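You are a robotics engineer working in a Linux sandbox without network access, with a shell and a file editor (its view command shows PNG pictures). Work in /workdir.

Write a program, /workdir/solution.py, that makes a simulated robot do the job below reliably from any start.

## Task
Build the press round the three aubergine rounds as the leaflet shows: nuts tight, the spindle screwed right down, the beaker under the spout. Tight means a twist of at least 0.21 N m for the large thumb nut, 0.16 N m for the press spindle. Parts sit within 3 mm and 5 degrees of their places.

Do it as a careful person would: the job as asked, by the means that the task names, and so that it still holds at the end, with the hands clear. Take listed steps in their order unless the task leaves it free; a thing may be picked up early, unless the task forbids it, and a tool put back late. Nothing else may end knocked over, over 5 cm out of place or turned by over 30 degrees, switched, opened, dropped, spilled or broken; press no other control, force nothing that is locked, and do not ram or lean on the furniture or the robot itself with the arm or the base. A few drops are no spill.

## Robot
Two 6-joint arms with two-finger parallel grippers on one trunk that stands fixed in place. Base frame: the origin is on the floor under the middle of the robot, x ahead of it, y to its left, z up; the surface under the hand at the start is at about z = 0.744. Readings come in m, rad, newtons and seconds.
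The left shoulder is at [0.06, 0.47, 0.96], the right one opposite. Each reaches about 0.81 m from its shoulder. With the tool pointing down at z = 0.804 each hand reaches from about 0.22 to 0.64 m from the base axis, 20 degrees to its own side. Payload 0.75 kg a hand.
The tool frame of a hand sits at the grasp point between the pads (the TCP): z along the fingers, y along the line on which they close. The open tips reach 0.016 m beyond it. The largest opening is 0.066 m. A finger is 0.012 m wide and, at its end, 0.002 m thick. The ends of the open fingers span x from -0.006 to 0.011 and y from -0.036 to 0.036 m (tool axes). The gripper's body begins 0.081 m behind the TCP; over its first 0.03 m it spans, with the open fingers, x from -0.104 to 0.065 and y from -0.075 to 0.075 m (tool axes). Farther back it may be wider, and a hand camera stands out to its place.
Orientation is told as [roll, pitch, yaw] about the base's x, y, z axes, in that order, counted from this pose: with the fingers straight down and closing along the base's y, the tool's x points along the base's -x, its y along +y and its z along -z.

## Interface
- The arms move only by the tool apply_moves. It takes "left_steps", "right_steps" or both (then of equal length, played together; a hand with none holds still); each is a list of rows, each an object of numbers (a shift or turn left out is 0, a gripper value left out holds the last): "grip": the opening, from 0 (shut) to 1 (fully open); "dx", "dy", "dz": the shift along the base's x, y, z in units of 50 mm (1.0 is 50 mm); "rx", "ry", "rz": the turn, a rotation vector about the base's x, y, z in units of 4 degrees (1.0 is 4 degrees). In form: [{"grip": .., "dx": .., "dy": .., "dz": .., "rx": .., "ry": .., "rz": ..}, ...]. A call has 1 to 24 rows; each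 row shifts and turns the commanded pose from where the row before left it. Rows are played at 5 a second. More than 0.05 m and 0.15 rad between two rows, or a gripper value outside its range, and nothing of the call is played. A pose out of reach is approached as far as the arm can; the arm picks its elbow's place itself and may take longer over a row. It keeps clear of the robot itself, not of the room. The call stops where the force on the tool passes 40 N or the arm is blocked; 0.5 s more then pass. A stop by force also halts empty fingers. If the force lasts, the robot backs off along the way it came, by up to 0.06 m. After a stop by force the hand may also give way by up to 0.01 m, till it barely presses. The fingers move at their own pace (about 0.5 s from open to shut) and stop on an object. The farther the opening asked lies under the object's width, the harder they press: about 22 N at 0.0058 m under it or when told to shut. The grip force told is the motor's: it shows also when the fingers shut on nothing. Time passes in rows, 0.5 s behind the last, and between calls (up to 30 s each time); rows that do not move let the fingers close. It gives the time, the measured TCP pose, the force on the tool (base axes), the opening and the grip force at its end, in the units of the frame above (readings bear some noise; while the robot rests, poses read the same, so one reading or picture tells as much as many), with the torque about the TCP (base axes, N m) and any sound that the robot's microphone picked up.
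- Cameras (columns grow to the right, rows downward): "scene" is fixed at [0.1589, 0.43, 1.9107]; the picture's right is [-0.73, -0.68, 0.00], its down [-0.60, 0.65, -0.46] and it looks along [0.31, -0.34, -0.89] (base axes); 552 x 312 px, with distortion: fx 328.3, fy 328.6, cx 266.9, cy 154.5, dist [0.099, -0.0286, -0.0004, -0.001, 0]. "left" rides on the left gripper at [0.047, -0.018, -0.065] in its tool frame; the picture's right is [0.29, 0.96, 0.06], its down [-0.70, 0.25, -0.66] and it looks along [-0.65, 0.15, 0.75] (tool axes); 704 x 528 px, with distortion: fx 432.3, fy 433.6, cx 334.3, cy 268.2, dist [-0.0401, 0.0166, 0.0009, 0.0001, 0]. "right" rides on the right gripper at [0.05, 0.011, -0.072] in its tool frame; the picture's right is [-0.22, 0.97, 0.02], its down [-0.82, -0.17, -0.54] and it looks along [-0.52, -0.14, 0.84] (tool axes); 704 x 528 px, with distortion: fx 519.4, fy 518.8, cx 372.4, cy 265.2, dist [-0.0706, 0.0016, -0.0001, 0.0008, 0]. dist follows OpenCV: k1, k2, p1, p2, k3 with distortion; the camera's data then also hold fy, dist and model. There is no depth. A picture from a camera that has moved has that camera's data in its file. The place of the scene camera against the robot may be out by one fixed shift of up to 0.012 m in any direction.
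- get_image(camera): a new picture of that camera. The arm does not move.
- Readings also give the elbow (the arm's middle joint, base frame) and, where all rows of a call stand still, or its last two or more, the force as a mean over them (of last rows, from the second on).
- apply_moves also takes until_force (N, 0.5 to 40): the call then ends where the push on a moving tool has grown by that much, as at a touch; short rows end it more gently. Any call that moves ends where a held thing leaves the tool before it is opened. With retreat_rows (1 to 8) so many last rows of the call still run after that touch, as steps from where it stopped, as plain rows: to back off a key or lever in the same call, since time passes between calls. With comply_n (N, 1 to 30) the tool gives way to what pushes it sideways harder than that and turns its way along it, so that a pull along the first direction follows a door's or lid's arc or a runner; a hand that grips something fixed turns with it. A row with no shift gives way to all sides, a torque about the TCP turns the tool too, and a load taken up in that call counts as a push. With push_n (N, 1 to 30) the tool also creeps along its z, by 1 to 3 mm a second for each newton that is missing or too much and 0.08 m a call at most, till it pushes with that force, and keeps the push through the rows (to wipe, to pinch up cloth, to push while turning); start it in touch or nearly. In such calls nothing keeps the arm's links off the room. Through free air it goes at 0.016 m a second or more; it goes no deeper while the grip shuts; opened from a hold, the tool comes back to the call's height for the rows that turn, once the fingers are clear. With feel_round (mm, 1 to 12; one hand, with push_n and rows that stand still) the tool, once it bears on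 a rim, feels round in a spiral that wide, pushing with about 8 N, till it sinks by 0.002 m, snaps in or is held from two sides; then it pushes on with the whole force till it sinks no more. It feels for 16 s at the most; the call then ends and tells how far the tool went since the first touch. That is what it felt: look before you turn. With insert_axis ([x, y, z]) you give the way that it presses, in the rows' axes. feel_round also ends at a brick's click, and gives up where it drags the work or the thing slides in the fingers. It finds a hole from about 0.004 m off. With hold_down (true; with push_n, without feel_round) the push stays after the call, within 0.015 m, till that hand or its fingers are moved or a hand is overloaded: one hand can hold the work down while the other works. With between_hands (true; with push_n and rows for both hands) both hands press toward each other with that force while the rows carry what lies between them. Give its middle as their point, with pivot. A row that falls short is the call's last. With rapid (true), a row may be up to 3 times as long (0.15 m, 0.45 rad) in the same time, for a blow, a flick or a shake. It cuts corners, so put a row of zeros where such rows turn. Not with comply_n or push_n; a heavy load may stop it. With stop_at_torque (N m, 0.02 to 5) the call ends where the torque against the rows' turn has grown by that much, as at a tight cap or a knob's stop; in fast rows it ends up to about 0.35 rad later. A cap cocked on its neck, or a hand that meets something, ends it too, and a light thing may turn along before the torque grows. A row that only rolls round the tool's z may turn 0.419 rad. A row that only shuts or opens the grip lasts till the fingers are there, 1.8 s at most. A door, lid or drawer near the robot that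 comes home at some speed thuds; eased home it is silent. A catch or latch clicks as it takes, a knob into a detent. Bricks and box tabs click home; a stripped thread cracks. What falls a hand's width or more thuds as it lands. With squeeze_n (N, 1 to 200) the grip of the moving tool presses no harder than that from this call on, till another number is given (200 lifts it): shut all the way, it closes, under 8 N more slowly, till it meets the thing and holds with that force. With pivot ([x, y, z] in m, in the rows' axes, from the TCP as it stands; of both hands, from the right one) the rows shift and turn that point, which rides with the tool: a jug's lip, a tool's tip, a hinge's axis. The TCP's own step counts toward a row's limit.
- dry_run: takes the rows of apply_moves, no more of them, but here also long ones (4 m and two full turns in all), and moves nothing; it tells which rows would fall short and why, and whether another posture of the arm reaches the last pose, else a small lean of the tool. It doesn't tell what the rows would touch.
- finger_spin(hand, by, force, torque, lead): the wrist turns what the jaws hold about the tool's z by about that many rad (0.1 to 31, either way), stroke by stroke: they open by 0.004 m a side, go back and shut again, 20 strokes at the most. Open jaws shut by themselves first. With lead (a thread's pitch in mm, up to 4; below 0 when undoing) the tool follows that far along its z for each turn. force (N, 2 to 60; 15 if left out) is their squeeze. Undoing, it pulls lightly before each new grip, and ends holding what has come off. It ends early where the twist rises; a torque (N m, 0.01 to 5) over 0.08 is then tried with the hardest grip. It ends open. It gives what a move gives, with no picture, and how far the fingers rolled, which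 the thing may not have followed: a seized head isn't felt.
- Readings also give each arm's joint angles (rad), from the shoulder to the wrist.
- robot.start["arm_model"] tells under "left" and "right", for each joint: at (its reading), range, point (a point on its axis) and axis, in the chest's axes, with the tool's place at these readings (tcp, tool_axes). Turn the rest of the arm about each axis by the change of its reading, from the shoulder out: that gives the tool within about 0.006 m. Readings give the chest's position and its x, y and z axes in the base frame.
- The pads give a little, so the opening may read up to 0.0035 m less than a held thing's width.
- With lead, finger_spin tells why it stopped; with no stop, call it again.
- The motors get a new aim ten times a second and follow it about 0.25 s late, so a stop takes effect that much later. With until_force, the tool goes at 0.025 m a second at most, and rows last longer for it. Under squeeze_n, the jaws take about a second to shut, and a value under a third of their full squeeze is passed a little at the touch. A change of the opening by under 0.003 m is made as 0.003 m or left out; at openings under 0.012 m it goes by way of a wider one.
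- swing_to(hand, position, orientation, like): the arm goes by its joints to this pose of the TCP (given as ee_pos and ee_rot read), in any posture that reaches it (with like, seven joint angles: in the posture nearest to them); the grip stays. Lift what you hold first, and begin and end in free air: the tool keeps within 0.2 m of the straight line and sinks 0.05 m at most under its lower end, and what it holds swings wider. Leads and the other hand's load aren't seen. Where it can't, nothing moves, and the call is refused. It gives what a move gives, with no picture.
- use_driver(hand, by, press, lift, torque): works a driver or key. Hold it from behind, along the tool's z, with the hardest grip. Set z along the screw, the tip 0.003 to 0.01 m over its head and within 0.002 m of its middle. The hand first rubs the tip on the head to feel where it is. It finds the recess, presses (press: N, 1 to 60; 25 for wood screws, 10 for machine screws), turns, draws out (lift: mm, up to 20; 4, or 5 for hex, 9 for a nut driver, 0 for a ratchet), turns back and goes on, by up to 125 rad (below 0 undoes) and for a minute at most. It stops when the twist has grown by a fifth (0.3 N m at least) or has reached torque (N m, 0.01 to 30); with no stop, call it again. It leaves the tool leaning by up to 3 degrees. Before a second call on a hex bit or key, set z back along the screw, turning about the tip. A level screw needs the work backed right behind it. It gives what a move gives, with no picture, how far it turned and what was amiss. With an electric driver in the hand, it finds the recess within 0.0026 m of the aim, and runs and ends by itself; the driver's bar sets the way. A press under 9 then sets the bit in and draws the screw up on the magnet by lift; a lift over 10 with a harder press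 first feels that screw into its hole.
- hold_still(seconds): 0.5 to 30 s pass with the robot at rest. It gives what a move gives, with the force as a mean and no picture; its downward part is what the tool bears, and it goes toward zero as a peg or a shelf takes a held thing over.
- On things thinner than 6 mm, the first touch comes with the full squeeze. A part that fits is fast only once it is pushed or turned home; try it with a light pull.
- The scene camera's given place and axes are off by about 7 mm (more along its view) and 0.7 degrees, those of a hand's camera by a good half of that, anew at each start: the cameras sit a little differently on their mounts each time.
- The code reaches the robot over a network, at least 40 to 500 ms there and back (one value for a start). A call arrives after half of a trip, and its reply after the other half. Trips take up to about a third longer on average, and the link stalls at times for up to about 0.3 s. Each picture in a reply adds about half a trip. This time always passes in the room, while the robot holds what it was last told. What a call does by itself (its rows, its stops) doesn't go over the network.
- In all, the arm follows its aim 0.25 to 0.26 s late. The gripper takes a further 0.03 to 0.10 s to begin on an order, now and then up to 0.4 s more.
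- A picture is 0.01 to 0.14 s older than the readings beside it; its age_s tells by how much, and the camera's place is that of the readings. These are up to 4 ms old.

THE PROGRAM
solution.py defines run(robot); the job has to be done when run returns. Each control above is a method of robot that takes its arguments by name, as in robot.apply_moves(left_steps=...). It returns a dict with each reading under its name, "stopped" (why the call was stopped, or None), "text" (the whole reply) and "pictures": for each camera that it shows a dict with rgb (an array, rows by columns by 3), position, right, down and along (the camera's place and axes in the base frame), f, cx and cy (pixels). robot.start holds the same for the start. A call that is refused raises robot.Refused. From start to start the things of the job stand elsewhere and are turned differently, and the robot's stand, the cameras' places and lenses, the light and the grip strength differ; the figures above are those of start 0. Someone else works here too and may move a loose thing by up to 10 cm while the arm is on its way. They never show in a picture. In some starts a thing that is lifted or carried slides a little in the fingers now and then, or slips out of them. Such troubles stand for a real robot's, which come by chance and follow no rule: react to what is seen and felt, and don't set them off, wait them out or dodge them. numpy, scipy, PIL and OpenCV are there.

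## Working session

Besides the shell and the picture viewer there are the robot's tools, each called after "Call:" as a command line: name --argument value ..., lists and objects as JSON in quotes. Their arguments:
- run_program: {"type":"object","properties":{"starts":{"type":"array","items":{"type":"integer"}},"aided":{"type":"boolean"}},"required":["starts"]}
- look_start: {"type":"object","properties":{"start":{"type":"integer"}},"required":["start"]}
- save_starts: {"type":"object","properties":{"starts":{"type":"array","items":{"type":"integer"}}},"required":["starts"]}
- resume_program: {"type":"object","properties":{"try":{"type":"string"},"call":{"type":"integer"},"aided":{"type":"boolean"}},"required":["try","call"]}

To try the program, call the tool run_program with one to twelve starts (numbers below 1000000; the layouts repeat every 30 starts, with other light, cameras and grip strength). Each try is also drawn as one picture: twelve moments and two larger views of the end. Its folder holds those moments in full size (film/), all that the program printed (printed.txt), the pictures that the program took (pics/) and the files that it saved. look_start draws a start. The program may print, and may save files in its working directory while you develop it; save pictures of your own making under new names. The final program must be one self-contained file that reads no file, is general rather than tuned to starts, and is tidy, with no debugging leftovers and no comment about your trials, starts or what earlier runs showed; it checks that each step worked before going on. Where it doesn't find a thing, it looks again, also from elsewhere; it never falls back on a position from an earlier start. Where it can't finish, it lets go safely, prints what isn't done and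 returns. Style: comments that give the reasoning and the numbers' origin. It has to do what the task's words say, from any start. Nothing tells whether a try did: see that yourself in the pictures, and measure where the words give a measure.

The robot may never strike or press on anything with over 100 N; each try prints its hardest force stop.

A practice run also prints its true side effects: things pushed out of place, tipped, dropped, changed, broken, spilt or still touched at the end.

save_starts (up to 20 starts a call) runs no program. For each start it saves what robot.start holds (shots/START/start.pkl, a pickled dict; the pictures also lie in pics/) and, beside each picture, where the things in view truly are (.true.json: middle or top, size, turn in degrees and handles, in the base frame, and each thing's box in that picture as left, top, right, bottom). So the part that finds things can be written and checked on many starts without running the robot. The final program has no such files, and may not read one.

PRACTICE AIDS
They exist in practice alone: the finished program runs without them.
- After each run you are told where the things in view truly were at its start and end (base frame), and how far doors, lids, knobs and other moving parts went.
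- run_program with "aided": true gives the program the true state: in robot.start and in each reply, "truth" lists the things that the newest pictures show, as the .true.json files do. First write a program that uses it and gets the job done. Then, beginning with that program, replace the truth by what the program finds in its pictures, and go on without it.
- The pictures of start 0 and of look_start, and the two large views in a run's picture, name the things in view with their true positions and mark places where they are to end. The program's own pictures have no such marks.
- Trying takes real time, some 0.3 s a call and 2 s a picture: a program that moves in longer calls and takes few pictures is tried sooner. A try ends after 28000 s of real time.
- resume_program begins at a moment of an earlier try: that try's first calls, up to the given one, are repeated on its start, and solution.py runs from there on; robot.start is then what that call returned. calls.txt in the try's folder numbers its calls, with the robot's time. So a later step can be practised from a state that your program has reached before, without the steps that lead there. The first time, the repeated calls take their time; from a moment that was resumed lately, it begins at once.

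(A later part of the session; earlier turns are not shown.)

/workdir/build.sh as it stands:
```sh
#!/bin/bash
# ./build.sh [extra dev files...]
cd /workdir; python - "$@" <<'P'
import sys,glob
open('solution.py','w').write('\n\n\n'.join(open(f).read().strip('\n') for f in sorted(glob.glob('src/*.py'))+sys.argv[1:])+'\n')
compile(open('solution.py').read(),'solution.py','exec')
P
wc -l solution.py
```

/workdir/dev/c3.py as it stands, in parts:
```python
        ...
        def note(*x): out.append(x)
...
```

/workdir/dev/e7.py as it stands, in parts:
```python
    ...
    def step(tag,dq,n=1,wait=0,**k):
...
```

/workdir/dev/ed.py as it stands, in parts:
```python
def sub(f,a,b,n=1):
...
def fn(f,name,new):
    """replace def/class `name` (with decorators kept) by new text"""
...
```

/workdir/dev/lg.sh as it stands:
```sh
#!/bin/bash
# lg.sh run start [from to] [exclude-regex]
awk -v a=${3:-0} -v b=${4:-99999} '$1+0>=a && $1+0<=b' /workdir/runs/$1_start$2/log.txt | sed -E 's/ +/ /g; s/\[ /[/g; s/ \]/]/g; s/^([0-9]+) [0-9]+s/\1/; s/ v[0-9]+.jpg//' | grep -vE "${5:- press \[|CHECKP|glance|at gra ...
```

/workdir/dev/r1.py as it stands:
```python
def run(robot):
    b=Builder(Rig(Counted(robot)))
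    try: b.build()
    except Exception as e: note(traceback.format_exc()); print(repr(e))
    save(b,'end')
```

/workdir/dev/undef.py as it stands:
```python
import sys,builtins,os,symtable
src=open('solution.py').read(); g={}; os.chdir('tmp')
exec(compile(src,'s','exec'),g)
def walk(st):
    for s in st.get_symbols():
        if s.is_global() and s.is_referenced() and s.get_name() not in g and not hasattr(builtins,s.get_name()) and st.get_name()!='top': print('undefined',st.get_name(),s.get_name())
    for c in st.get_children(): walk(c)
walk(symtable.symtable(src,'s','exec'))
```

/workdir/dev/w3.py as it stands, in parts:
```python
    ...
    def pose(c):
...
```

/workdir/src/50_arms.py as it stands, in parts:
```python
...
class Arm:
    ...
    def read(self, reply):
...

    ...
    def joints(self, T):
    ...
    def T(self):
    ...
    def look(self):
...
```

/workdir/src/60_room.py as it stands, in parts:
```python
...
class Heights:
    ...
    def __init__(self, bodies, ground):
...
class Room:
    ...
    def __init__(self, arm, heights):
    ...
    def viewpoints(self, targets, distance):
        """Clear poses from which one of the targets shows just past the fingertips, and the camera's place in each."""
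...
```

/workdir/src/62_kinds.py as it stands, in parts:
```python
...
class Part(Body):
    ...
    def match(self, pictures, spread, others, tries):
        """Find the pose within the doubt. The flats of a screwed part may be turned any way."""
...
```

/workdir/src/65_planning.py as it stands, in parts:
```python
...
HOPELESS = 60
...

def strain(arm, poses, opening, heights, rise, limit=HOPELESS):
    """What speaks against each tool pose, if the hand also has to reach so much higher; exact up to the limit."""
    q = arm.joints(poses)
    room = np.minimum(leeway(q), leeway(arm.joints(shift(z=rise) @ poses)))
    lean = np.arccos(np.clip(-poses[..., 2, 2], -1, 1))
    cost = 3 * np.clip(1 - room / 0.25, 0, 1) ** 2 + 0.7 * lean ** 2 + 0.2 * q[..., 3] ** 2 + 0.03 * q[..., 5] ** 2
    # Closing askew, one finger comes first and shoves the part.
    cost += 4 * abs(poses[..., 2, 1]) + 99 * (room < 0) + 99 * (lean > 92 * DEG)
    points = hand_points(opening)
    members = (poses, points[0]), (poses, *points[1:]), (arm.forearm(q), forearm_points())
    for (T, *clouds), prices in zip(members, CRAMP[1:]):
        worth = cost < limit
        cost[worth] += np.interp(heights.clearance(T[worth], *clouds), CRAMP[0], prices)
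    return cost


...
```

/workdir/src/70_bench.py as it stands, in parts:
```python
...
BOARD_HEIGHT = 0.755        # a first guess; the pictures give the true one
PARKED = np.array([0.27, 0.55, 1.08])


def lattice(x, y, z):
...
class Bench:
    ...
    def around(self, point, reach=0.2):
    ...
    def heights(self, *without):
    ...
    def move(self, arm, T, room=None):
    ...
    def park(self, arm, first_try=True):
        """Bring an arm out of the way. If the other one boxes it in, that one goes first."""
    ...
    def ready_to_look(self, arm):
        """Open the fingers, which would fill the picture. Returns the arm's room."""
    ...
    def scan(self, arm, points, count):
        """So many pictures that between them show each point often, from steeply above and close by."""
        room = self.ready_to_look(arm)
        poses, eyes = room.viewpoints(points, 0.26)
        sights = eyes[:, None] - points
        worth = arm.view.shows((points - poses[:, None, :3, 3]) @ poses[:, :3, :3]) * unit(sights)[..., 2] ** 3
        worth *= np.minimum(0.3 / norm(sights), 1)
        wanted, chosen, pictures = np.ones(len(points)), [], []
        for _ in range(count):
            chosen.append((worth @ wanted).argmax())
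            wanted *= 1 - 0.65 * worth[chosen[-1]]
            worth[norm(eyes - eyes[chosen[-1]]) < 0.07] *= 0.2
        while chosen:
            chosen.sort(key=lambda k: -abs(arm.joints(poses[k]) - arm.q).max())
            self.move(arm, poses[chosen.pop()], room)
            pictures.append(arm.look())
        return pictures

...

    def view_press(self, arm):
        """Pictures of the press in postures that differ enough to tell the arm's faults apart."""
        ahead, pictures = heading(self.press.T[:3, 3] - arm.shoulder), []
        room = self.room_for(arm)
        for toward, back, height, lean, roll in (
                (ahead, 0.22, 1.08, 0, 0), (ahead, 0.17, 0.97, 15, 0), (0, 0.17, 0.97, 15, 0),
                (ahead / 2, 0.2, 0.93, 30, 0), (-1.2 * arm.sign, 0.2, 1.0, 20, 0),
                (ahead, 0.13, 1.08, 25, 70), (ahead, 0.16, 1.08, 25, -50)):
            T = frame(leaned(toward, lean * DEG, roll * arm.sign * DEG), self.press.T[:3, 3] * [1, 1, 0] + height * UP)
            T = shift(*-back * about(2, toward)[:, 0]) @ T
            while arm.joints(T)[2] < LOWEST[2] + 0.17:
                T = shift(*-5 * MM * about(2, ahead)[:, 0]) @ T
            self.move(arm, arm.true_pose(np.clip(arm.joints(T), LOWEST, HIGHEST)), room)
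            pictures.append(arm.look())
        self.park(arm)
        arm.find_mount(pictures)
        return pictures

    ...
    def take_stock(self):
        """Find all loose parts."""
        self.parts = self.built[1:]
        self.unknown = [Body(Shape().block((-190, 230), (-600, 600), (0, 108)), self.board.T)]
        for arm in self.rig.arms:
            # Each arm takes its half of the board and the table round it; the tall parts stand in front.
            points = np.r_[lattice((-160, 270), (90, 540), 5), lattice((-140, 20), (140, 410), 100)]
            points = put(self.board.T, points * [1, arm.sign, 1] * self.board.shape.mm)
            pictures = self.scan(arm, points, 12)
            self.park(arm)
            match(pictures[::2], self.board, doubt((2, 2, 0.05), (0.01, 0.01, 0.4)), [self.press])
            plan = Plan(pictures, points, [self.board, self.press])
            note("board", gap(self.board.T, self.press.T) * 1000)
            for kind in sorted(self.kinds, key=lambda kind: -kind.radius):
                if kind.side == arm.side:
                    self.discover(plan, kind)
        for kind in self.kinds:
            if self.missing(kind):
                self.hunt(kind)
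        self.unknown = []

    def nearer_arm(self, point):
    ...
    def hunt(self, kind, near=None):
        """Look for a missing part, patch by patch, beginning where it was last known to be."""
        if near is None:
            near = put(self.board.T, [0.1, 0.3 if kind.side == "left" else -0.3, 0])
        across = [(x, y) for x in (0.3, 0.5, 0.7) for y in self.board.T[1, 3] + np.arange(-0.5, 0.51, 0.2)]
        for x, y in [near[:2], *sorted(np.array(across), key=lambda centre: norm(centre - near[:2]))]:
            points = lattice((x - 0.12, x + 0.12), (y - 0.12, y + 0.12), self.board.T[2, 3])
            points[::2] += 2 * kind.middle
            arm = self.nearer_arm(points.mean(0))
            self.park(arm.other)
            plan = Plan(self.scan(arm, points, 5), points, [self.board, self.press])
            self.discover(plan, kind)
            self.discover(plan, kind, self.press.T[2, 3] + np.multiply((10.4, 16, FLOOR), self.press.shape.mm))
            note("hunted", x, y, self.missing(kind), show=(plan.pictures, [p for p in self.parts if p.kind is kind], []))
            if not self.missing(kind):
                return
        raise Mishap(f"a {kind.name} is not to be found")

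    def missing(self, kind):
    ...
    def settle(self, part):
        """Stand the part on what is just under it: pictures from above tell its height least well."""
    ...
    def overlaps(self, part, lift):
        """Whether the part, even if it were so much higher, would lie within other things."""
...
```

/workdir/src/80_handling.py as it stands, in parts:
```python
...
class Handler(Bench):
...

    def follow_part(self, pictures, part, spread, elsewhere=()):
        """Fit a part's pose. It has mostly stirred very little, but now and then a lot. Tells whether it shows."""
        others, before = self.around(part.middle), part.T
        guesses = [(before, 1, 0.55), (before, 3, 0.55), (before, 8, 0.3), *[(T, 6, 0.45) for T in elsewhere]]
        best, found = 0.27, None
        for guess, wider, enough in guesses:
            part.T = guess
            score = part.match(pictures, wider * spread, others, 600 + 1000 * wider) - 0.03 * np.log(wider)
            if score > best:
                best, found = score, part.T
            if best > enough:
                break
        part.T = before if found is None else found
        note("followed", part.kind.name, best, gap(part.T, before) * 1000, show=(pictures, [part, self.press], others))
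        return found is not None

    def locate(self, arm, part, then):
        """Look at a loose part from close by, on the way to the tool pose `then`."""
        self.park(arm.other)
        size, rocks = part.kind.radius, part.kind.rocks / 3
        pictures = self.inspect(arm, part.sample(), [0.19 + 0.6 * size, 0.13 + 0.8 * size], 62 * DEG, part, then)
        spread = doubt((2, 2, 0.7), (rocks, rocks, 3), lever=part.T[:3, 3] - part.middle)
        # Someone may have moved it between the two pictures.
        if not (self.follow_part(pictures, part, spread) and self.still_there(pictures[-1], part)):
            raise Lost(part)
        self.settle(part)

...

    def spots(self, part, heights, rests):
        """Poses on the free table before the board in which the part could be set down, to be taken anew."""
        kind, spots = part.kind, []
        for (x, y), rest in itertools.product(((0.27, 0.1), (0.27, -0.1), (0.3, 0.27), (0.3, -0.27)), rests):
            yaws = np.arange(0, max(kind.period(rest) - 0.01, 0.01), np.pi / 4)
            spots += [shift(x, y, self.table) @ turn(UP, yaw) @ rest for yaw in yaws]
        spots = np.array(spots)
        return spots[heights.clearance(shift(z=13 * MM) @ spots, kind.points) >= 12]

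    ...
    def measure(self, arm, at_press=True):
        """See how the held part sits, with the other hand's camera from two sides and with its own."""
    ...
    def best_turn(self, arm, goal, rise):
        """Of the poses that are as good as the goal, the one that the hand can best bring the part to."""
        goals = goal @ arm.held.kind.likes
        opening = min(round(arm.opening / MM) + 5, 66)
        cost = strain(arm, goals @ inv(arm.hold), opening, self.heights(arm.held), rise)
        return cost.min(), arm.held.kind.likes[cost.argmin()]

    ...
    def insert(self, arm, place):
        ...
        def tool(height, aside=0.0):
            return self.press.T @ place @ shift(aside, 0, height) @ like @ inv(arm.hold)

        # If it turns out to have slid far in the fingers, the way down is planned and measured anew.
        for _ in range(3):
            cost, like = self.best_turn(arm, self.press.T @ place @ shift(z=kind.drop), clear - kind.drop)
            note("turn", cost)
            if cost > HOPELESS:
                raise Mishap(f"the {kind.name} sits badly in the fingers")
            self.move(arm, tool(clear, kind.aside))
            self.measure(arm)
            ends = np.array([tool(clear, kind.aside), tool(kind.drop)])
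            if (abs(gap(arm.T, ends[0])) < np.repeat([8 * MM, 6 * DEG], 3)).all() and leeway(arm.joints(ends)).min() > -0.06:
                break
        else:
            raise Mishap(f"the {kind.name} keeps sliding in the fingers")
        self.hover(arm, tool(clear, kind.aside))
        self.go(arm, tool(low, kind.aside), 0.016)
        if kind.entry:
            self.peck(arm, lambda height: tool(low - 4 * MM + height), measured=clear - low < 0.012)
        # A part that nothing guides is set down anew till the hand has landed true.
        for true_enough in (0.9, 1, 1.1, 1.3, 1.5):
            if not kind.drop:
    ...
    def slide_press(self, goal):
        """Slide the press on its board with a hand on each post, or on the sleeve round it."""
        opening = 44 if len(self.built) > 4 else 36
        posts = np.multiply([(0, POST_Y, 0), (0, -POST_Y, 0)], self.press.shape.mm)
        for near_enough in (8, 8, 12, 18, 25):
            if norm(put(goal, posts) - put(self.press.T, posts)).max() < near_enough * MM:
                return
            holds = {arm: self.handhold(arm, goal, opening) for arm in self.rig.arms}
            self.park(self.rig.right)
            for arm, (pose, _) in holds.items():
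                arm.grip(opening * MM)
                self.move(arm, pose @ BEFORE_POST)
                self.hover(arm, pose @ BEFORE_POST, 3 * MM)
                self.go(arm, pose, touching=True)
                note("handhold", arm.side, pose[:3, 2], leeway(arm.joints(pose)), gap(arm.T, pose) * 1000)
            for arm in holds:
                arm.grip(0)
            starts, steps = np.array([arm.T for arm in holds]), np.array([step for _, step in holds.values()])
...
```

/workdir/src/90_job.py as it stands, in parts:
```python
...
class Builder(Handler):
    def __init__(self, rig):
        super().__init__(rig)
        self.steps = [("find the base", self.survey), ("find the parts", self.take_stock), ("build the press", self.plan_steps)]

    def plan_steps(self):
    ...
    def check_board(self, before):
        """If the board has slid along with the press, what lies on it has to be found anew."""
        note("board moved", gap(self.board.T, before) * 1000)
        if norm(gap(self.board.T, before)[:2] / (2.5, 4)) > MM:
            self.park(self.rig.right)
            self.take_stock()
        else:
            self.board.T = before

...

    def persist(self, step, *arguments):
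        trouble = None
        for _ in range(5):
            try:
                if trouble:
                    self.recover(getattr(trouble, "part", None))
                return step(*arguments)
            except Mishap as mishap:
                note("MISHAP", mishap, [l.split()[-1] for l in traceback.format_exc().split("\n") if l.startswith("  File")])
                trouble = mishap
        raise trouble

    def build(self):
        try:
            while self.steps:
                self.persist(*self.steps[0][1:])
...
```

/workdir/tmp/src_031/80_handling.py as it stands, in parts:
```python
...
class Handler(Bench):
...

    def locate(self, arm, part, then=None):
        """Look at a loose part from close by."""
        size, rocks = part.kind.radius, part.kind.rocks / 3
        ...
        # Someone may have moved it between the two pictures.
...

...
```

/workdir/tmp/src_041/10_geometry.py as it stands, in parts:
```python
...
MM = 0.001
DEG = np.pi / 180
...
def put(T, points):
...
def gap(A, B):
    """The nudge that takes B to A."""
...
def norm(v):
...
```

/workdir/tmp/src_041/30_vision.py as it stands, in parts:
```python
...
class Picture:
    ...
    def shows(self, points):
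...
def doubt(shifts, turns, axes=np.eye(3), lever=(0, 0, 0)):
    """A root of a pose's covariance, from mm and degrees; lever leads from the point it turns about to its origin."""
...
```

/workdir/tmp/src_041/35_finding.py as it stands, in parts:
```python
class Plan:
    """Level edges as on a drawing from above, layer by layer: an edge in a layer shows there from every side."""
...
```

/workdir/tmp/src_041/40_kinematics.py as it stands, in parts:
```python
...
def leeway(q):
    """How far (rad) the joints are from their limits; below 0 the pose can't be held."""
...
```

```bash
cd /workdir; cat dev/r4.py dev/resume.txt; cat dev/d.py | head -70
```

```text
def run(robot):
    for f,count in eval(open('/workdir/dev/resume.txt').read()):
        b=load(robot,'/workdir/runs/%s/cp_%s.pkl'%tuple(f.split('/')))
        if all(norm(a.told[:3,3]-robot.start[a.side+'_ee_pos'])<.004 for a in b.rig.arms): break
    else: print('no checkpoint fits'); return
    b.steps=[(s[0],getattr(b,s[1].__name__),*s[2:]) for s in b.steps[:count]]
    try: b.build()
    except Exception as e: note(traceback.format_exc()); print(repr(e))
    save(b,'end')
[('034_start22/19',1),('034_start25/19',1),('034_start8/04',2),('034_start10/09',1)]
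# dev: load all of src into this namespace, plus drawing and shape fitting helpers
import glob,pickle,json,sys,time,os
for _f in sorted(glob.glob('/workdir/src/*.py')): exec(compile(open(_f).read(),_f,'exec'))
np.set_printoptions(precision=4,suppress=True,linewidth=200)
os.system('rm -f tmp/a.png')
def toolpose(r,h): return frame(Rotation.from_euler('xyz',r[h+'_ee_rot']).as_matrix()@np.diag([-1.,1,-1]),r[h+'_ee_pos'])
def draw(pic,bodies,z=2,pad=30,others=(),flip=True,text=None):
    im=cv2.resize(pic.rgb[...,::-1],None,fx=z,fy=z,interpolation=cv2.INTER_CUBIC); us=[np.zeros((0,2))]
    im=(255*(im/255.)**.75).astype(np.uint8)
    for b in bodies:
        o=Outline(pic,b,[*bodies,*others]); us.append(o.pixels)
        if not len(o.pixels): continue
        off,w=pic.nearest_edges(o.pixels,o.normals,3)
        for p,of,ww in zip(o.pixels,off,w): cv2.circle(im,tuple(np.round(((p+.5)*z-.5)*8).astype(int)),6,(0,255,0) if ww>0 and abs(of)<1 else (255,100,0),-1,cv2.LINE_AA,3)
    u=np.vstack(us)
    if pad and len(u):
        a=np.maximum(u.min(0)-pad,0).astype(int)*z; b=(u.max(0)+pad).astype(int)*z; im=im[a[1]:b[1],a[0]:b[0]]
    im=im[::-1,::-1].copy() if flip else im
    return im
def mosaic(ims,cols,w,h,name='tmp/a.png',texts=None):
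    o=np.zeros(((len(ims)+cols-1)//cols*h,cols*w,3),np.uint8)
    for k,i in enumerate(ims):
        z=min(w/i.shape[1],h/i.shape[0]); i=cv2.resize(i,(int(i.shape[1]*z),int(i.shape[0]*z)),interpolation=cv2.INTER_AREA if z<1 else cv2.INTER_CUBIC)
        if texts: cv2.putText(i,str(texts[k]),(3,13),0,.45,(0,255,255),1,cv2.LINE_AA)
        o[k//cols*h:k//cols*h+i.shape[0],k%cols*w:k%cols*w+i.shape[1]]=i
    cv2.imwrite(name,o)
_count=Shape.count
def shapefit(build,par,views,reaches,fixed=(),sig=3.,quiet=False):
    """views: (picture, body, prior T, doubt, build args, others); shape parameters (mm) are shared"""
    from types import SimpleNamespace as NS
    names=[k for k in par if k not in fixed]; p0=dict(par); m=len(names)
    for K in reaches:
        cache={}
        def shapes(args):
            if args not in cache:
                rec=[]; Shape.count=lambda s,l:(rec.append(_count(s,l)),rec[-1])[1]
                out=[build(NS(**par),*args)]
                for k in names:
                    it=iter(rec); Shape.count=lambda s,l:next(it)
                    out.append(build(NS(**{**par,k:par[k]+.01}),*args))
                Shape.count=_count; cache[args]=out
            return cache[args]
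        H=np.eye(m)/sig**2; g=np.array([p0[k]-par[k] for k in names])/sig**2; back=[]; good=[]
        for pics,b,T0,sp,args,others in views:
            sh=shapes(args); b.shape=sh[0]; L=[]
            for pic in (pics if isinstance(pics,list) else [pics]):
                o=Outline(pic,b,others)
                if len(o.points)<5: continue
                eye=put(inv(b.T),pic.eye); P=put(b.T,sh[0].edges(eye)[0])
                from scipy.spatial import cKDTree
                idx=cKDTree(P).query(o.points)[1]
                off,w=pic.nearest_edges(o.pixels,o.normals,K); good.append(np.mean((w>0)&(abs(off)<1)))
                w=w*o.weight/(1+(off/(K*.4))**2)**2
                A=np.array([((pic.pixels(put(b.T,a.edges(eye)[0][idx]))-o.pixels)*o.normals).sum(1)/.01 for a in sh[1:]]).reshape(m,len(idx)).T
                A[abs(A)>60]=0
                L.append((A,np.einsum('nkp,np->nk',pic.pixel_rates(o.points,b.T[:3,3]),o.normals),w,off))
            if not L: continue
            A,B,w,off=map(np.concatenate,zip(*L))
            S=np.linalg.inv(sp@sp.T); Hb=np.linalg.inv(B.T@(B*w[:,None])+S); gb=B.T@(w*off)+S@gap(T0,b.T); C=A.T@(B*w[:,None])
            H+=A.T@(A*w[:,None])-C@Hb@C.T; g+=A.T@(w*off)-C@Hb@gb; back.append((b,Hb,gb,C))
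        x=np.linalg.solve(H,g) if m else np.zeros(0)
        for j,k in enumerate(names): par[k]+=x[j]
        for b,Hb,gb,C in back: b.T=nudged(b.T,Hb@(gb-C.T@x))
    if m and not quiet:
        sd=np.sqrt(np.diag(np.linalg.inv(H))); print(', '.join(f'{k}={par[k]:.2f}'+(f'(~{sd[j]:.1f})' if sd[j]>.25 else '') for j,k in enumerate(names)))
    return np.array(good)
def mkpic(d):
    T=d['T']; p=Picture(dict(rgb=cv2.imdecode(d['png'],1),f=d['focal'][0],fy=d['focal'][1],cx=d['centre'][0],cy=d['centre'][1],dist=d['dist'],right=T[:3,0],down=T[:3,1],along=T[:3,2],position=T[:3,3]))
    p.cover(fingers_shape(d['opening']),d['tool']); p.side=d['side']; return p
def survey(n,run='014'):
```

```bash
cd /workdir; W=150 bash dev/lg.sh 042 115 490 790 | head -120
```

```text
490 turn 3.735 
497 followed stave 0.543 [0.63 0.68 0.95 -4.12 -12.37 -8.53]
508 followed stave 0.496 [-0.41 -0.14 0.13 -2.18 3.46 -1.67]
509 peck [0. 0.] [-0.15 -0.4 -4.89] [4.5 -1.6 5.] 
510 placed [-0.17 -1.01 -0.49 -0.21 2.84 0.59] 
519 followed stave 0.522 [0.12 -0.7 -0.41 -2.89 -2.45 10.17]
519 checked 0.694 0.622 [-0.08 -0.7 -0.41] 
519 NEXT fit stave 
527 followed stave 0.554 [0.05 0.4 0.08 0.48 1.02 1.15]
529 plan stave left 4.676 11.609 [0. -0.97 -0.26] [0. -0.97 -0.26] False 
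532 gripped 10.500 11.609 [0.96 0.32 0.63 1.79 -4.06 2.46] 
533 turn 3.125 
543 followed stave 0.505 [0.91 2.19 -0.9 -1.36 -0.86 -30.43]
543 turn 103.585 
543 MISHAP the stave sits badly in the fingers ['persist', 'fit', 'insert'] 
554 followed stave 0.613 [0.36 2.57 -0.03 1.46 -10.62 23.04]
566 followed stave 0.484 [-0. 0.38 -0.59 0.03 -1.16 -0.15]
568 plan stave left 4.696 11.609 [0. 0.97 -0.26] [0.04 -0.97 -0.26] False 
571 gripped 10.500 11.609 [0.29 0.1 0.46 2.06 -0.88 0.54] 
572 turn 3.126 
581 followed stave 0.496 [0.69 2.3 -1.15 9.66 -7.52 -18.35]
581 turn 103.574 
581 MISHAP the stave sits badly in the fingers ['persist', 'fit', 'insert'] 
590 followed stave 0.632 [-0.01 1.25 0.39 6.73 2.29 10.15]
601 followed stave 0.602 [0.18 -0.13 -0.4 -4.05 -2.55 -4.84]
605 plan stave right 3.465 11.609 [0. -0.71 -0.71] [0.51 0.49 -0.71] False 
609 gripped 10.500 11.609 [0.03 1.64 1.32 5.58 -0.2 -0.87] 
610 turn 1.400 
618 followed stave 0.517 [-1.45 -0.8 -0.43 -2.43 2.41 0.22]
629 followed stave 0.451 [0.76 -0.14 -1.15 1.47 -12.27 22.55]
631 peck [0. 0.] [0.95 0.22 -4.84] [-0.7 1.4 4.8] 
632 placed [0.98 0.15 0.21 -2.79 -4.43 1.63] 
640 followed stave 0.629 [1.42 -0.18 -0.07 0.23 -11.76 -15.34]
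640 checked 0.875 1.108 [0.55 1.32 -0.07] 
640 NEXT fit stave 
645 followed stave 0.585 [0.52 0.02 -2.36 -3.46 1.76 2.91]
647 plan stave left 5.786 11.609 [0. -0.26 -0.97] [-0.01 0.26 -0.97] False 
650 gripped 10.500 11.609 [0.64 0.18 -0.73 1.66 -4.09 2.19] 
651 turn 5.695 
660 followed stave 0.534 [-0.57 1.12 0.13 7.04 -4.55 -2.9]
660 turn 5.727 
665 followed stave 0.566 [0.51 0.27 -0.25 0.57 -2.28 -13.43]
665 turn 5.402 
671 followed stave 0.561 [0.12 -0.37 0.83 -5.7 1.29 -3.11]
671 MISHAP the stave keeps sliding in the fingers ['persist', 'fit', 'insert'] 
681 followed stave 0.584 [-0.3 0.99 -1.09 2.66 1.82 -8.83]
693 followed stave 0.461 [0.78 -0.64 1.5 -1.91 -5.87 4.51]
696 plan stave left 5.735 11.609 [0. -0.26 -0.97] [-0.18 0.18 -0.97] False 
699 gripped 10.500 11.609 [-0.83 1.38 -0.63 -0.3 4.43 -3.21] 
700 turn 5.676 
707 followed stave 0.498 [-1.57 1.68 0.45 6.05 1.6 -23.07]
707 turn 5.265 
713 followed stave 0.547 [0.18 -0.04 0.25 -0.46 0.86 0.58]
713 turn 5.272 
718 followed stave 0.592 [0.25 0.26 0.15 1.64 -2.65 12.08]
718 MISHAP the stave keeps sliding in the fingers ['persist', 'fit', 'insert'] 
727 followed stave 0.589 [-0.71 0.9 -0.7 5.18 4.96 -19.]
739 followed stave 0.270 [0. 0. 0. 0. 0. 0.]
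739 MISHAP the stave is not where it was ['persist', 'fit', 'fetch', 'locate'] 
751 stave [0.27 0.26 0.25 0.21 0.21 0.17] 
751 stave [1.21 0.7 0.44 0.44 0.41 0.4 0.39 0.38 0.36] 
751 hunted 0.272 0.097 0
756 followed stave 0.600 [0.53 -0.27 0.83 -2.05 -3.65 13.25]
758 plan stave left 5.798 11.609 [0. -0.26 -0.97] [0. 0.26 -0.97] False 
761 gripped 10.500 11.609 [0.68 -0. -0.51 2.9 0.57 6.58] 
762 turn 5.694 
770 followed stave 0.563 [-0.75 1.15 0.53 4.9 -0.1 -7.38]
781 followed stave 0.407 [0.72 -0.55 -0.41 -3.2 0.42 13.63]
783 peck [0. 0.] [0.22 -1.05 -1.68] [6.4 -5. 8.7] 
784 peck [0. 0.] [1.29 -0.14 -1.13] [6. -5.8 10.5] 
785 peck [0. 0.2] [-0.68 0.8 -5.49] [6.2 -4.2 3.8] 
786 placed [0.31 0.05 2.56 -2.33 -3.26 -0.05] 
```

```bash
cd /workdir; cat dev/tr.sh; bash dev/tr.sh 042 115 640 672; tail -25 dev/d.py
```

```text
#!/bin/bash
awk -v a=$3 -v b=$4 '$1+0>=a && $1+0<=b' /workdir/runs/$1_start$2/trace.txt | sed -E 's/ +/ /g; s/\[ /[/g; s/ \]/]/g'
642 1676 l 36 F 1 [-0.5 1.24 -0.62 5.18 4.11 -3.2] dq [0.48 1.29 0.86 3.71 3.39 2.99] way [1 1 1 1 1 1] q [-0.39 0.45 1.4 0.06 1.41 1.25] F [-2.7, 0.6, 2.7] [-0.2, -0.25, 0.02] 65.7
644 1680 l 11 F 1 [0.73 -0.78 -0.67 -1.38 4.08 0.3] dq [0.18 5.26 -5.58 -4.86 3.59 3.04] way [1 -1 1 -1 -1 -1] q [-0.38 0.14 2.1 -0.04 0.52 0.76] F [12.1, -4.8, -3.6] [0.15, 0.29, -0.04] 65.7
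647 1686 l 14 F 1 [-0.18 0.16 1.97 -0.1 1.08 -2.62] dq [0.2 -3.13 -1.67 -0.52 4.89 4.2] way [-1 1 1 1 -1 -1] q [-0.5 0.53 1.41 0.2 1.3 1.03] F [3.1, -1.2, 5.0] [0.15, 0.24, 0.07] 22.1
649 1688 l 5 T 1 [0.54 0.28 -0.73 1.69 -3.1 2.44] dq [-0. 1.46 0.4 2.98 -2.84 -4.49] way [0 1 1 1 -1 -1] q [-0.5 0.57 1.45 0.21 1.23 1.01] F [2.5, -0.8, 4.5] [0.06, 0.28, 0.1] 22.1
651 1691 l 5 F 1 [-0.27 0.26 -3.65 3.37 3.52 6.54] dq [0.05 7.77 0.25 0.5 -1.71 -7.31] way [0 -1 -1 -1 1 1] q [-0.5 0.55 1.42 0.21 1.29 1.02] F [0.1, -0.4, -8.2] [-0.18, -0.24, -0.01] 10.5
653 1701 l 38 F 1 [-0.38 -2.06 -15.17 10.96 19.12 -2.09] dq [-1.07 14.91 20.62 -5.56 -14.13 -1.31] way [-1 1 1 -1 -1 -1] q [-0.77 0.78 0.56 0.03 1.54 2.94] F [0.0, -0.1, -1.2] [0.06, 0.05, -0.01] 10.5
655 1707 r 21 F 1 [0.89 -0.56 -0.13 -4.8 -1.15 -3.01] dq [-0.03 1.59 -4.23 -7.49 2.33 6.13] way [1 1 -1 1 -1 -1] q [0.67 0.56 1.09 0.49 0.98 -1.65] F [-16.4, -13.1, -3.6] [-0.26, 0.22, 0.13] 65.5
658 1716 r 29 F 1 [0.06 -0.65 0.91 -1.37 -5.98 2.07] dq [0.06 -3.07 2.7 -6.12 -1.77 0.02] way [1 1 -1 -1 -1 1] q [1.01 0.23 1.62 -0.26 0.39 0.92] F [-6.9, -13.6, -1.9] [-0.28, 0.24, -0.12] 65.5
661 1722 l 16 F 1 [-0.19 1.18 13.28 -18.46 -15.29 3.04] dq [1.98 -18.62 -7.1 -2.3 2. -1.68] way [1 -1 1 -1 -1 -1] q [-0.76 0.76 0.5 0.03 1.57 2.94] F [22.4, -21.6, 8.5] [0.18, 0.23, 0.01] 10.5
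663 1727 r 20 F 1 [-0.6 -0.25 -1.05 -2.01 -0.67 3.42] dq [0.32 -1.14 4.65 0.17 -0.9 -4.63] way [-1 1 -1 1 1 -1] q [0.67 0.57 0.99 0.47 1.06 -1.6] F [-12.6, -8.4, -1.9] [-0.31, 0.2, 0.19] 65.5
666 1732 l 11 F 1 [1.04 1.71 15.69 -17.72 -22.66 3.78] dq [2.17 -15.14 -20.94 3.33 7.5 -0.12] way [-1 1 -1 1 1 -1] q [-0.76 0.77 0.48 0.04 1.58 2.93] F [-19.5, 19.2, -10.6] [-0.24, -0.16, -0.09] 10.5
669 1740 r 32 F 1 [0.31 -0.43 6.9 15.71 -7.72 2.87] dq [-2.9 -10.55 0.5 9.26 -8.19 -9.43] way [-1 -1 1 -1 -1 1] q [1.01 0.21 1.53 -0.2 0.48 0.87] F [6.3, 12.6, 4.5] [-0.3, 0.27, -0.08] 65.5
def cp(f):
    n,b=_U(open(f if f.endswith('pkl') else 'runs/%s/cp_%s.pkl'%tuple(f.split('/')),'rb')).load(); s=b.board.shape.mm/MM
    new={k.name:k for k in leaflet(s)}; b.kinds=list(new.values()); b.press.shape=base_shape(s); b.board.shape=board_shape(s)
    if any(k in f for k in ('019_','020_')):
        for o in (b.press,b.board): o.T=shift(z=-1.9*s*MM)@o.T
        for p in b.parts:
            if p.place is not None: p.place=shift(z=1.9*s*MM)@p.place
            elif p not in (b.rig.left.held,b.rig.right.held): p.T=shift(z=-1.2*MM)@p.T
        if hasattr(b,'pl'): b.pl=shift(z=1.9*s*MM)@b.pl
    for p in b.parts: p.kind=new[p.kind.name]; p.shape=p.kind.shape; p.missed=[]
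    return b
def took(run):
    calls=[int(l.split()[0]) for l in open(f'runs/{run}/calls.txt') if 'get_image' in l]
    files=sorted([f for f in glob.glob(f'runs/{run}/pics/*.png') if not os.path.basename(f).startswith('000')],key=lambda f:int(os.path.basename(f).split('_')[0]))
    return dict(zip(calls[::-1],files[::-1]))
def getpic(run,b,call,opening=.066):
    f=took(run)[call]; p=Picture({**json.load(open(f[:-3]+'json')),'rgb':cv2.imread(f)[...,::-1]})
    arm=b.rig.left if 'left' in f else b.rig.right
    p.arm,p.q,p.opening=arm,backward(arm.shoulder,p.T@inv(arm.told_mount)),opening
    return arm.place_camera(p)
RUNS={int(f.split('start')[1])%30:f[5:] for r in ('024','025','026','027','028','029','030') for f in glob.glob(f'runs/{r}_start*')}
def pictures(n):
    run=RUNS[n]; b=cp(run+'/survey'); last=[int(l.split()[0]) for l in open(f'runs/{run}/log.txt') if 'CHECKPOINT survey' in l][0]
    return b,[getpic(run,b,x) for x in sorted(took(run)) if x<=last]
Partial=Builder
```

```bash
cd /workdir; rm -rf tmp/src_042; cp -r src tmp/src_042; cat > tmp/e.py <<'EOF'
exec(open('dev/ed.py').read())
import re
# move the looking methods to Bench
s=open('src/80_handling.py').read()
a=s.index('    def follow_part('); b=s.index('    def spots(')
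block=s[a:b]; open('src/80_handling.py','w').write(s[:a]+s[b:])
sub('70','    def view_press(self, arm):',block+'    def view_press(self, arm):')
fn('70','follow_part','''
    def follow_part(self, pictures, part, spread, elsewhere=()):
        """Fit a part's pose. It has mostly stirred very little, but now and then a lot. Tells whether it shows."""
        others, before = self.around(part.middle), part.T
        guesses = [(before, 1, 0.55), (before, 3, 0.55), (before, 8, 0.3), *[(T, 6, 0.45) for T in elsewhere]]
        # From close by, true parts score about 0.4 to 0.8, chance likenesses under 0.27.
        best, found = 0.27, None
        for guess, wider, enough in guesses:
            part.T = guess
            score = part.match(pictures, wider * spread, others, 600 + 1000 * wider) - 0.03 * np.log(wider)
            if score > best:
                best, found = score, part.T
            if best > enough:
                break
        part.T = before if found is None else found
        note("followed", part.kind.name, best, gap(part.T, before) * 1000, show=(pictures, [part, self.press], others))
        return found is not None
''')
sub('70','def locate(self, arm, part, then):','def locate(self, arm, part, then=None):')
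fn('70','drafts','''
    def drafts(self, plan, kind, rests, ledges):
        """The likeliest parts of a kind in the plan with their scores, on the ledges or else on table or board."""
        grounds = ledges if len(ledges) else np.linspace(self.table, self.board.T[2, 3], 3)
        drawn = ((score, Part(kind, T)) for score, T in plan.guesses(kind, rests, grounds))
        possible, found = (pair for pair in drawn if not self.overlaps(pair[1], 10 * MM)), []
        for score, part in itertools.islice(possible, (len(rests) + 1) * (self.missing(kind) + 2)):
            pictures = [picture for picture in plan.pictures if picture.shows(put(part.T, kind.points)).mean() > 0.3]
            pictures = sorted(pictures, key=lambda picture: norm(picture.eye - part.middle))[:6]
            spread = doubt((2, 2, 3), (kind.rocks, kind.rocks, 8), lever=part.T[:3, 3] - part.middle)
            found.append((score + part.match(pictures, spread, self.around(part.middle), 800), part))
        note(kind.name, np.sort([score for score, _ in found])[::-1])
        return found
''')
fn('70','discover','''
    def discover(self, plan, kind, ledges=(), sure=np.inf):
        """Add the missing parts of a kind that the plan shows, lying in a usual way or else in any.

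        Unless its score makes it sure, each has to stand the test of a close look.
        """
        drafts = []
        for rests, bonus, least in ((kind.rests[:kind.usual], 0.1, SURE), (kind.rests[kind.usual:], 0, LIKELY)):
            if rests and self.missing(kind):
                drafts += [(score + bonus, part) for score, part in self.drafts(plan, kind, rests, ledges)]
            drafts.sort(key=lambda pair: pair[0])
            while drafts and drafts[-1][0] > least and self.missing(kind):
                score, part = drafts.pop()
                if not self.overlaps(part, 4 * MM):
                    self.parts.append(part)
                    self.settle(part)
                    try:
                        if score < sure:
                            note("confirming", kind.name, score, part.middle)
                            self.locate(self.nearer_arm(part.middle), part)
                    except Mishap:
                        self.parts.remove(part)
''')
sub('70','PARKED = np.array([0.27, 0.55, 1.08])\n','PARKED = np.array([0.27, 0.55, 1.08])\nLIKELY, SURE = 0.58, 0.8    # in a survey true parts score 0.5 to 1.5, chance likenesses mostly under 0.5, at worst 0.76\n')
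sub('70','''            pictures = self.scan(arm, points, 12)
            self.park(arm)
''','''            pictures = self.scan(arm, points, 12)
''')
sub('70','''        room = self.ready_to_look(arm)
        poses, eyes = room.viewpoints(points, 0.26)''','''        self.park(arm.other)
        room = self.ready_to_look(arm)
        poses, eyes = room.viewpoints(points, 0.26)''')
sub('70','self.discover(plan, kind)\n        for kind in self.kinds:','self.discover(plan, kind, sure=SURE)\n        for kind in self.kinds:')
sub('70','''            arm = self.nearer_arm(points.mean(0))
            self.park(arm.other)
            plan = Plan(self.scan(arm, points, 5), points, [self.board, self.press])''','''            plan = Plan(self.scan(self.nearer_arm(points.mean(0)), points, 5), points, [self.board, self.press])''')
sub('90','''            self.park(self.rig.right)
            self.take_stock()''','''            self.take_stock()''')
# staves at a joint's limit
sub('65','def strain(arm, poses, opening, heights, rise, limit=HOPELESS):','def strain(arm, poses, opening, heights, rise, limit=HOPELESS, give=0.0):')
sub('65','''    """What speaks against each tool pose, if the hand also has to reach so much higher; exact up to the limit."""''',
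'''    """What speaks against each tool pose, if the hand also has to reach so much higher; exact up to the limit.

    give is how far the joints may pass the limits that plans keep to.
    """''')
sub('65','99 * (room < 0)','99 * (room < -give)')
sub('80','self.heights(arm.held), rise)\n','self.heights(arm.held), rise, give=0.045)\n')
sub('80','''            self.move(arm, tool(clear, kind.aside))
            self.measure(arm)
            ends = np.array([tool(clear, kind.aside), tool(kind.drop)])
            if (abs(gap(arm.T, ends[0])) < np.repeat([8 * MM, 6 * DEG], 3)).all() and leeway(arm.joints(ends)).min() > -0.06:
                break
''','''            planned = tool(clear, kind.aside)
            self.move(arm, planned)
            self.measure(arm)
            ends = np.array([tool(clear, kind.aside), tool(kind.drop)])
            slid = (abs(gap(ends[0], planned)) > np.repeat([8 * MM, 6 * DEG], 3)).any()
            if not slid and leeway(arm.joints(ends)).min() > -0.08:
                break
''')
# lost parts are remembered till they have been looked for
fn('90','recover','''
    def recover(self):
        """Get the hands empty and clear, and find what has gone astray."""
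        for arm, way in itertools.product(self.rig.arms, (self.put_aside, self.put_aside, self.let_go)):
            try:
                if arm.held:
                    way(arm)
            except Mishap as mishap:
                self.mind(mishap)
        for arm in self.rig.arms:
            self.park(arm)
        while self.astray:
            part = self.astray.pop()
            if self.missing(part.kind):
                self.hunt(part.kind, part.middle)

    def mind(self, mishap):
        if isinstance(mishap, Lost) and mishap.part in self.parts:
            self.parts.remove(mishap.part)
            self.astray.append(mishap.part)
''')
fn('90','persist','''
    def persist(self, step, *arguments):
        trouble = None
        for _ in range(6):
            try:
                if trouble:
                    self.recover()
                return step(*arguments)
            except Mishap as mishap:
                note("MISHAP", mishap, [l.split()[-1] for l in traceback.format_exc().split("\\n") if l.startswith("  File")])
                self.mind(mishap)
                trouble = mishap
        raise trouble
''')
sub('90','''        super().__init__(rig)
''','''        super().__init__(rig)
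        self.astray = []
''')
EOF
python tmp/e.py; grep -n "suppress" src/*.py; sed -n 1,25p src/10_geometry.py; python dev/undef.py; cat src/60_room.py
```

```text
src/10_geometry.py:2:from contextlib import suppress
import itertools
from contextlib import suppress
from functools import cache, cached_property, lru_cache
from typing import NamedTuple

import cv2
import numpy as np
from scipy.sparse.csgraph import dijkstra
from scipy.spatial import cKDTree
from scipy.spatial.transform import Rotation

MM = 0.001
DEG = np.pi / 180
EX, EY, UP = np.eye(3)


# ---------------------------------------------------------------- geometry

def frame(R=None, p=(0, 0, 0)):
    T = np.eye(4)
    if R is not None:
        T[:3, :3] = R
    T[:3, 3] = p
    return T

# ---------------------------------------------------------------- keeping clear

AROUND = unit(np.array([way for way in itertools.product((-1.0, 0, 1), repeat=3) if any(way)]))


def skin(solids, step):
    """Points all over the solids, which are given by their corners, about step apart."""
    def between(a, b):
        return np.linspace(a, b, int(norm(b - a).max() / step * 1.5) + 2)

    points = []
    for corners in solids:
        low, high = np.split(corners, 2)
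        for rings in (between(low, high), between(low, low.mean(0)), between(high, high.mean(0))):
            points.append(between(rings, np.roll(rings, 1, 1)).reshape(-1, 3))
    points = np.concatenate(solids + points)
    return points[np.unique(np.round(points / step), axis=0, return_index=True)[1]]


@cache
def hand_points(opening_mm):
    """Points in the tool frame: on the fingertips, sparsely on the rest of the hand, and densely on that."""
    solids = hand_shape(opening_mm).corners
    tips, fingers, body = solids[0:6:3], solids[1:3] + solids[4:6], solids[6:]
    return (np.concatenate([*tips, skin(tips, 5 * MM)]), np.r_[skin(fingers, 14 * MM), skin(body, 17 * MM)],
            np.concatenate([skin([solid], 7 * MM) for solid in fingers + body]))


@cache
def forearm_points():
    return skin(forearm_shape().corners, 20 * MM)


class Heights:
    """A map of how high things reach. A pose that clears it can also be come to from straight above."""
    CELL, CORNER, SIZE = 1.5 * MM, np.array([0.1, -0.7]), (570, 1000)
    MARGINS = (0, 1.5, 3, 6, 12, 21)        # mm

    def __init__(self, bodies, ground):
        self.map = np.full(self.SIZE, ground, np.float32)
        for body in bodies:
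            placed = Shape().join(body.shape, body.T, 0)
            for planes, corners in zip(placed.solids, placed.corners):
                self.stamp(planes, corners)

    def cells(self, points):
        index = ((points[..., :2] - self.CORNER) / self.CELL + 0.5).astype(np.int32)
        return tuple(np.clip(index[..., k], 0, self.SIZE[k] - 1) for k in (0, 1))

    def stamp(self, planes, corners):
        patch = tuple(slice(index.min(), index.max() + 1) for index in self.cells(corners))
        xy = np.moveaxis(np.mgrid[patch], 0, -1) * self.CELL + self.CORNER
        up = planes[:, 2] >= 0
        z = (planes[:, 3] + 0.3 * MM - xy @ planes[:, :2].T) / (planes[:, 2] + np.where(up, 1e-6, -1e-6))
        top = z[..., up].min(-1)
        self.map[patch] = np.maximum(self.map[patch], top * (top > z[..., ~up].max(-1)))

    @cached_property
    def grown(self):
        sizes = [2 * round(margin * MM / self.CELL) + 1 for margin in self.MARGINS]
        return np.dstack([cv2.dilate(self.map, cv2.getStructuringElement(cv2.MORPH_ELLIPSE, (size, size))) + margin * MM
                          for size, margin in zip(sizes, self.MARGINS)])

    def margin(self, clouds):
        """For each cloud of points, the widest margin (mm) that it keeps; -1 where it touches."""
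        return np.array([-1, *self.MARGINS])[(self.grown[self.cells(clouds)] < clouds[..., 2:]).all(-2).sum(-1)]

    def clearance(self, poses, points, denser=None):
        """The margin that the points keep at each pose. Where it is tight, the denser points decide."""
        batches = np.array_split(poses, len(poses) * len(points) // 100000 + 1)
        kept = np.concatenate([self.margin(put(T, points)) for T in batches])
        if denser is not None:
            tight = (0 <= kept) & (kept < self.MARGINS[-1])
            kept[tight] = self.clearance(poses[tight], denser)
        return kept


def sweep(a, b, pace):
    """Joints from a to b, a left out, in steps that take that share of a row."""
    q = np.linspace(a, b, 9)
    count = int(max(8 * row_shares(tool_steps(q[:-1], q[1:])).max(), abs(b - a).max() / 0.22) / pace) + 1
    return np.linspace(a, b, count + 1)[1:]


def eased(before, path):
    """The path with its last step drawn out, so that the arm catches up before it stops or turns a corner."""
    last = [before, *path][-2]
    return [*path[:-1], *(path[-1] + (last - path[-1]) * k for k in (0.3, 0, 0))]


def raised(arm, q, lift):
    """The TCP so much higher: straight up if the joints allow, else tipped outward or drawn in a little."""
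    T = shift(z=lift) @ arm.true_pose(q)
    outward, across, _ = about(2, q[0]).T
    tip, draw = (grid.ravel() for grid in np.meshgrid(np.arange(0, 1, 0.06), np.arange(0, 0.3, 0.01)))
    R = Rotation.from_rotvec(np.outer(-tip, across)).as_matrix() @ T[:3, :3]
    options = arm.joints(frames(R, T[:3, 3] - np.outer(draw, outward)))
    return options[(0.15 * tip + draw + 99 * np.maximum(min(leeway(q), 0.2) - leeway(options), 0)).argmin()]


class Room:
    """Where one arm can go with what it holds, among the things and the other arm."""

    def __init__(self, arm, heights):
        self.arm, self.heights = arm, heights
        other = arm.other
        # The robot itself keeps its wrists farther apart than their shapes need.
        self.other = cKDTree(np.r_[other.clouds(other.q[None])[0], links(other.shoulder, other.q)[1] + 0.06 * AROUND])
        # Both arms are known by scattered points, and may be 20 mm closer than these. If they are that close
        # already, they still have to get apart.
        self.berth = min(20, self.apart(arm.clouds(arm.q[None]))[0] - 9)

    def apart(self, clouds):
        """How many mm each cloud keeps from the other arm, as far as it matters."""
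        return self.other.query(clouds[:, ::2], distance_upper_bound=0.042)[0].min(1) / MM

    def margins(self, postures):
        out, dense = [], hand_points(round(self.arm.opening / MM))[2]
        for q in np.array_split(postures, len(postures) // 100 + 1):
            clouds = self.arm.clouds(q)
            kept = self.heights.margin(clouds)
            tight = (0 <= kept) & (kept < Heights.MARGINS[-1])
            kept[tight] = np.minimum(kept[tight], self.heights.clearance(self.arm.true_pose(q[tight]), dense))
            out.append(np.minimum(kept, np.maximum(self.apart(clouds) - self.berth, -1)))
        return np.concatenate(out)

    def escape(self, q, margin):
        """A straight way from q out to where the arm has that margin, which nowhere gets tighter."""
        arm = self.arm
        now = self.margins(q[None])[0]
        if now >= margin:
            return q[None]
        T, (outward, across, _) = arm.true_pose(q), about(2, q[0]).T
        level = [-outward, across - outward, -across - outward, across, -across, outward]
        ways = [UP, UP - 0.3 * outward, -T[:3, 2], *[unit(way) + UP for way in level], *level]
        # A load that touches something may be threaded on it.
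        for way in unit(np.array(ways[:1] if arm.held and now < 0 else ways)):
            far, upward = np.arange(0.005, 0.2, 0.005), way[2] > 0.99
            path = np.r_[[q], arm.lifted(q, far) if upward else arm.joints(frames(T[:3, :3], T[:3, 3] + np.outer(far, way)))]
            path = path[np.minimum.accumulate(leeway(path)) > min(leeway(q), 0) - 0.04]
            kept = self.margins(path)
            out = (kept >= margin).argmax()
            if out and kept[:out].min() >= min(now, 6) and (upward or (kept[8:out] >= 0).all()):
                return path[np.linspace(0, out, out // 4 + 2).astype(int)]

    def connect(self, start, goal, margin):
        """The corners of the shortest clear way between two postures, by way of higher and drawn-in ones."""
        def clear(a, b):
            between = sweep(a, b, margin / 70)
            return all(self.margins(q).min() >= margin for q in (between[::-5], between))

        if clear(start, goal):
            return [start, goal]
        ends, random = np.array([start, goal]), np.random.default_rng(0)
        higher = [raised(self.arm, q, lift) for q in (*ends, ends.mean(0)) for lift in (0.03, 0.07, 0.13, 0.2, 0.3)]
        drawn_in = [np.r_[q[0], -0.3, 1.75, wrist] for q in ends for wrist in (q[3:], (0, 1.3, q[5]))]
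        nodes = np.r_[ends, higher, drawn_in]
        nodes = np.r_[nodes, np.clip(random.choice(nodes, 50) + random.normal(0, 0.3, (50, 6)), LOWEST, HIGHEST)]
        nodes = nodes[self.margins(nodes) >= margin]
        lengths = norm((nodes - nodes[:, None]) * [1, 1, 1, 0.6, 0.6, 0.5]) + 0.2
        checked = set()
        for _ in range(150):
            way, toward = [0], dijkstra(lengths, indices=1, return_predecessors=True)[1]
            while way[-1] > 1 or way == [0]:
                way.append(toward[way[-1]])
            if way[-1] < 0:
                break
            for a, b in zip(way, way[1:]):
                if (a, b) not in checked and not clear(nodes[a], nodes[b]):
                    lengths[a, b] = lengths[b, a] = 0
                    break
                checked.add((a, b))
            else:
                return list(nodes[way])

    def unbend(self, q, goal, margin):
        """Corners by which to begin drawing in a nearly straight arm.

        The shoulder goes first, and a little too far, so that its friction and the elbow's don't add up.
        """
        bend = min(goal[2], NEARLY_STRAIGHT + 0.1) - q[2]
        if q[2] > NEARLY_STRAIGHT or bend < (0.02 if self.arm.held else 0.2):
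            return []
        up = np.minimum(q + [0, -0.5 * bend - 0.05, -0.01, 0, 0.5 * bend * np.cos(q[3]), 0], HIGHEST)
        bent = np.maximum(up + [0, 0.01, bend, 0, -bend * np.cos(q[3]), 0], LOWEST)
        return [up, bent] if self.margins(np.r_[sweep(q, up, 0.2), sweep(up, bent, 0.2)]).min() >= margin else []

    def route(self, goal):
        """A clear path of joints to the goal, if there is one. The less room, the slower."""
        for margin, pace in ((21, 0.88), (12, 0.5), (6, 0.25)):
            out, back = self.escape(self.arm.q, margin), self.escape(goal, margin)
            if out is None or back is None:
                continue
            first = [out[-1], *self.unbend(out[-1], goal, margin)]
            rest = self.connect(first[-1], back[-1], margin)
            if rest:
                path = list(out)
                for a, b in itertools.pairwise(first + rest[1:]):
                    path += eased(a, sweep(a, b, pace if min(a[2], b[2]) > 0.85 else 0.6 * pace))
                return path[1:] + (eased(back[-1], back[-2::-1]) if len(back) > 1 else [])

    def viewpoints(self, targets, distance):
        """Clear poses from which one of the targets shows just past the fingertips, and the camera's place in each."""
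        arm = self.arm
        eye = arm.camera()[:3, 3]
        # On some brackets that is at the picture's rim; then the target goes between the fingers.
        marks = np.array([(x, 0, 0.016) for x in np.arange(0.016, -0.03, -0.002)])
        sight = unit(marks[(arm.view.pixels(marks)[:, 1] > 135).argmax()] - eye)
        aside, lean, roll, far = (grid.ravel() for grid in np.meshgrid(
            np.arange(-60, 61, 30) * DEG, np.arange(-20, 61, 10) * DEG, np.arange(-160, 161, 40) * DEG,
            distance * np.array([1, 1.2, 1.45, 1.9])))
        targets = np.random.default_rng(0).choice(targets, len(far))
        R = leaned(heading((targets - arm.shoulder).T) + aside, lean, roll)
        poses = frames(R, targets - R @ eye - far[:, None] * (R @ sight))
        poses = np.r_[poses[leeway(arm.joints(poses)) > 0.1], [arm.T]]
        poses = poses[(arm.joints(poses)[:, 2] > 0.75) & (self.margins(arm.joints(poses)) >= 21)]
        # The other hand needs room to go down with its load, and up again.
        for sink in (-0.03, 0.04, 0.08, 0.12) if arm.other.held else ():
            poses = poses[self.apart(arm.clouds(arm.joints(poses))[:, ::3] + sink * UP) > 30]
        if not len(poses):
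            raise Mishap("there is no place to look from")
        return poses, (poses @ np.r_[eye, 1])[:, :3]
```

```bash
cd /workdir; python - <<'EOF'
exec(open('dev/ed.py').read())
sub('10','from contextlib import suppress\n','')
sub('dev/h.py',"    for p in b.parts: p.kind=new[p.kind.name]","    b.astray=[]\n    for p in b.parts: p.kind=new[p.kind.name]")
EOF
python dev/undef.py; ./build.sh dev/h.py dev/r1.py; df -h /workdir | tail -1
```

```text
2548 solution.py
/dev/vda        252G   17G   65G  21% /
```

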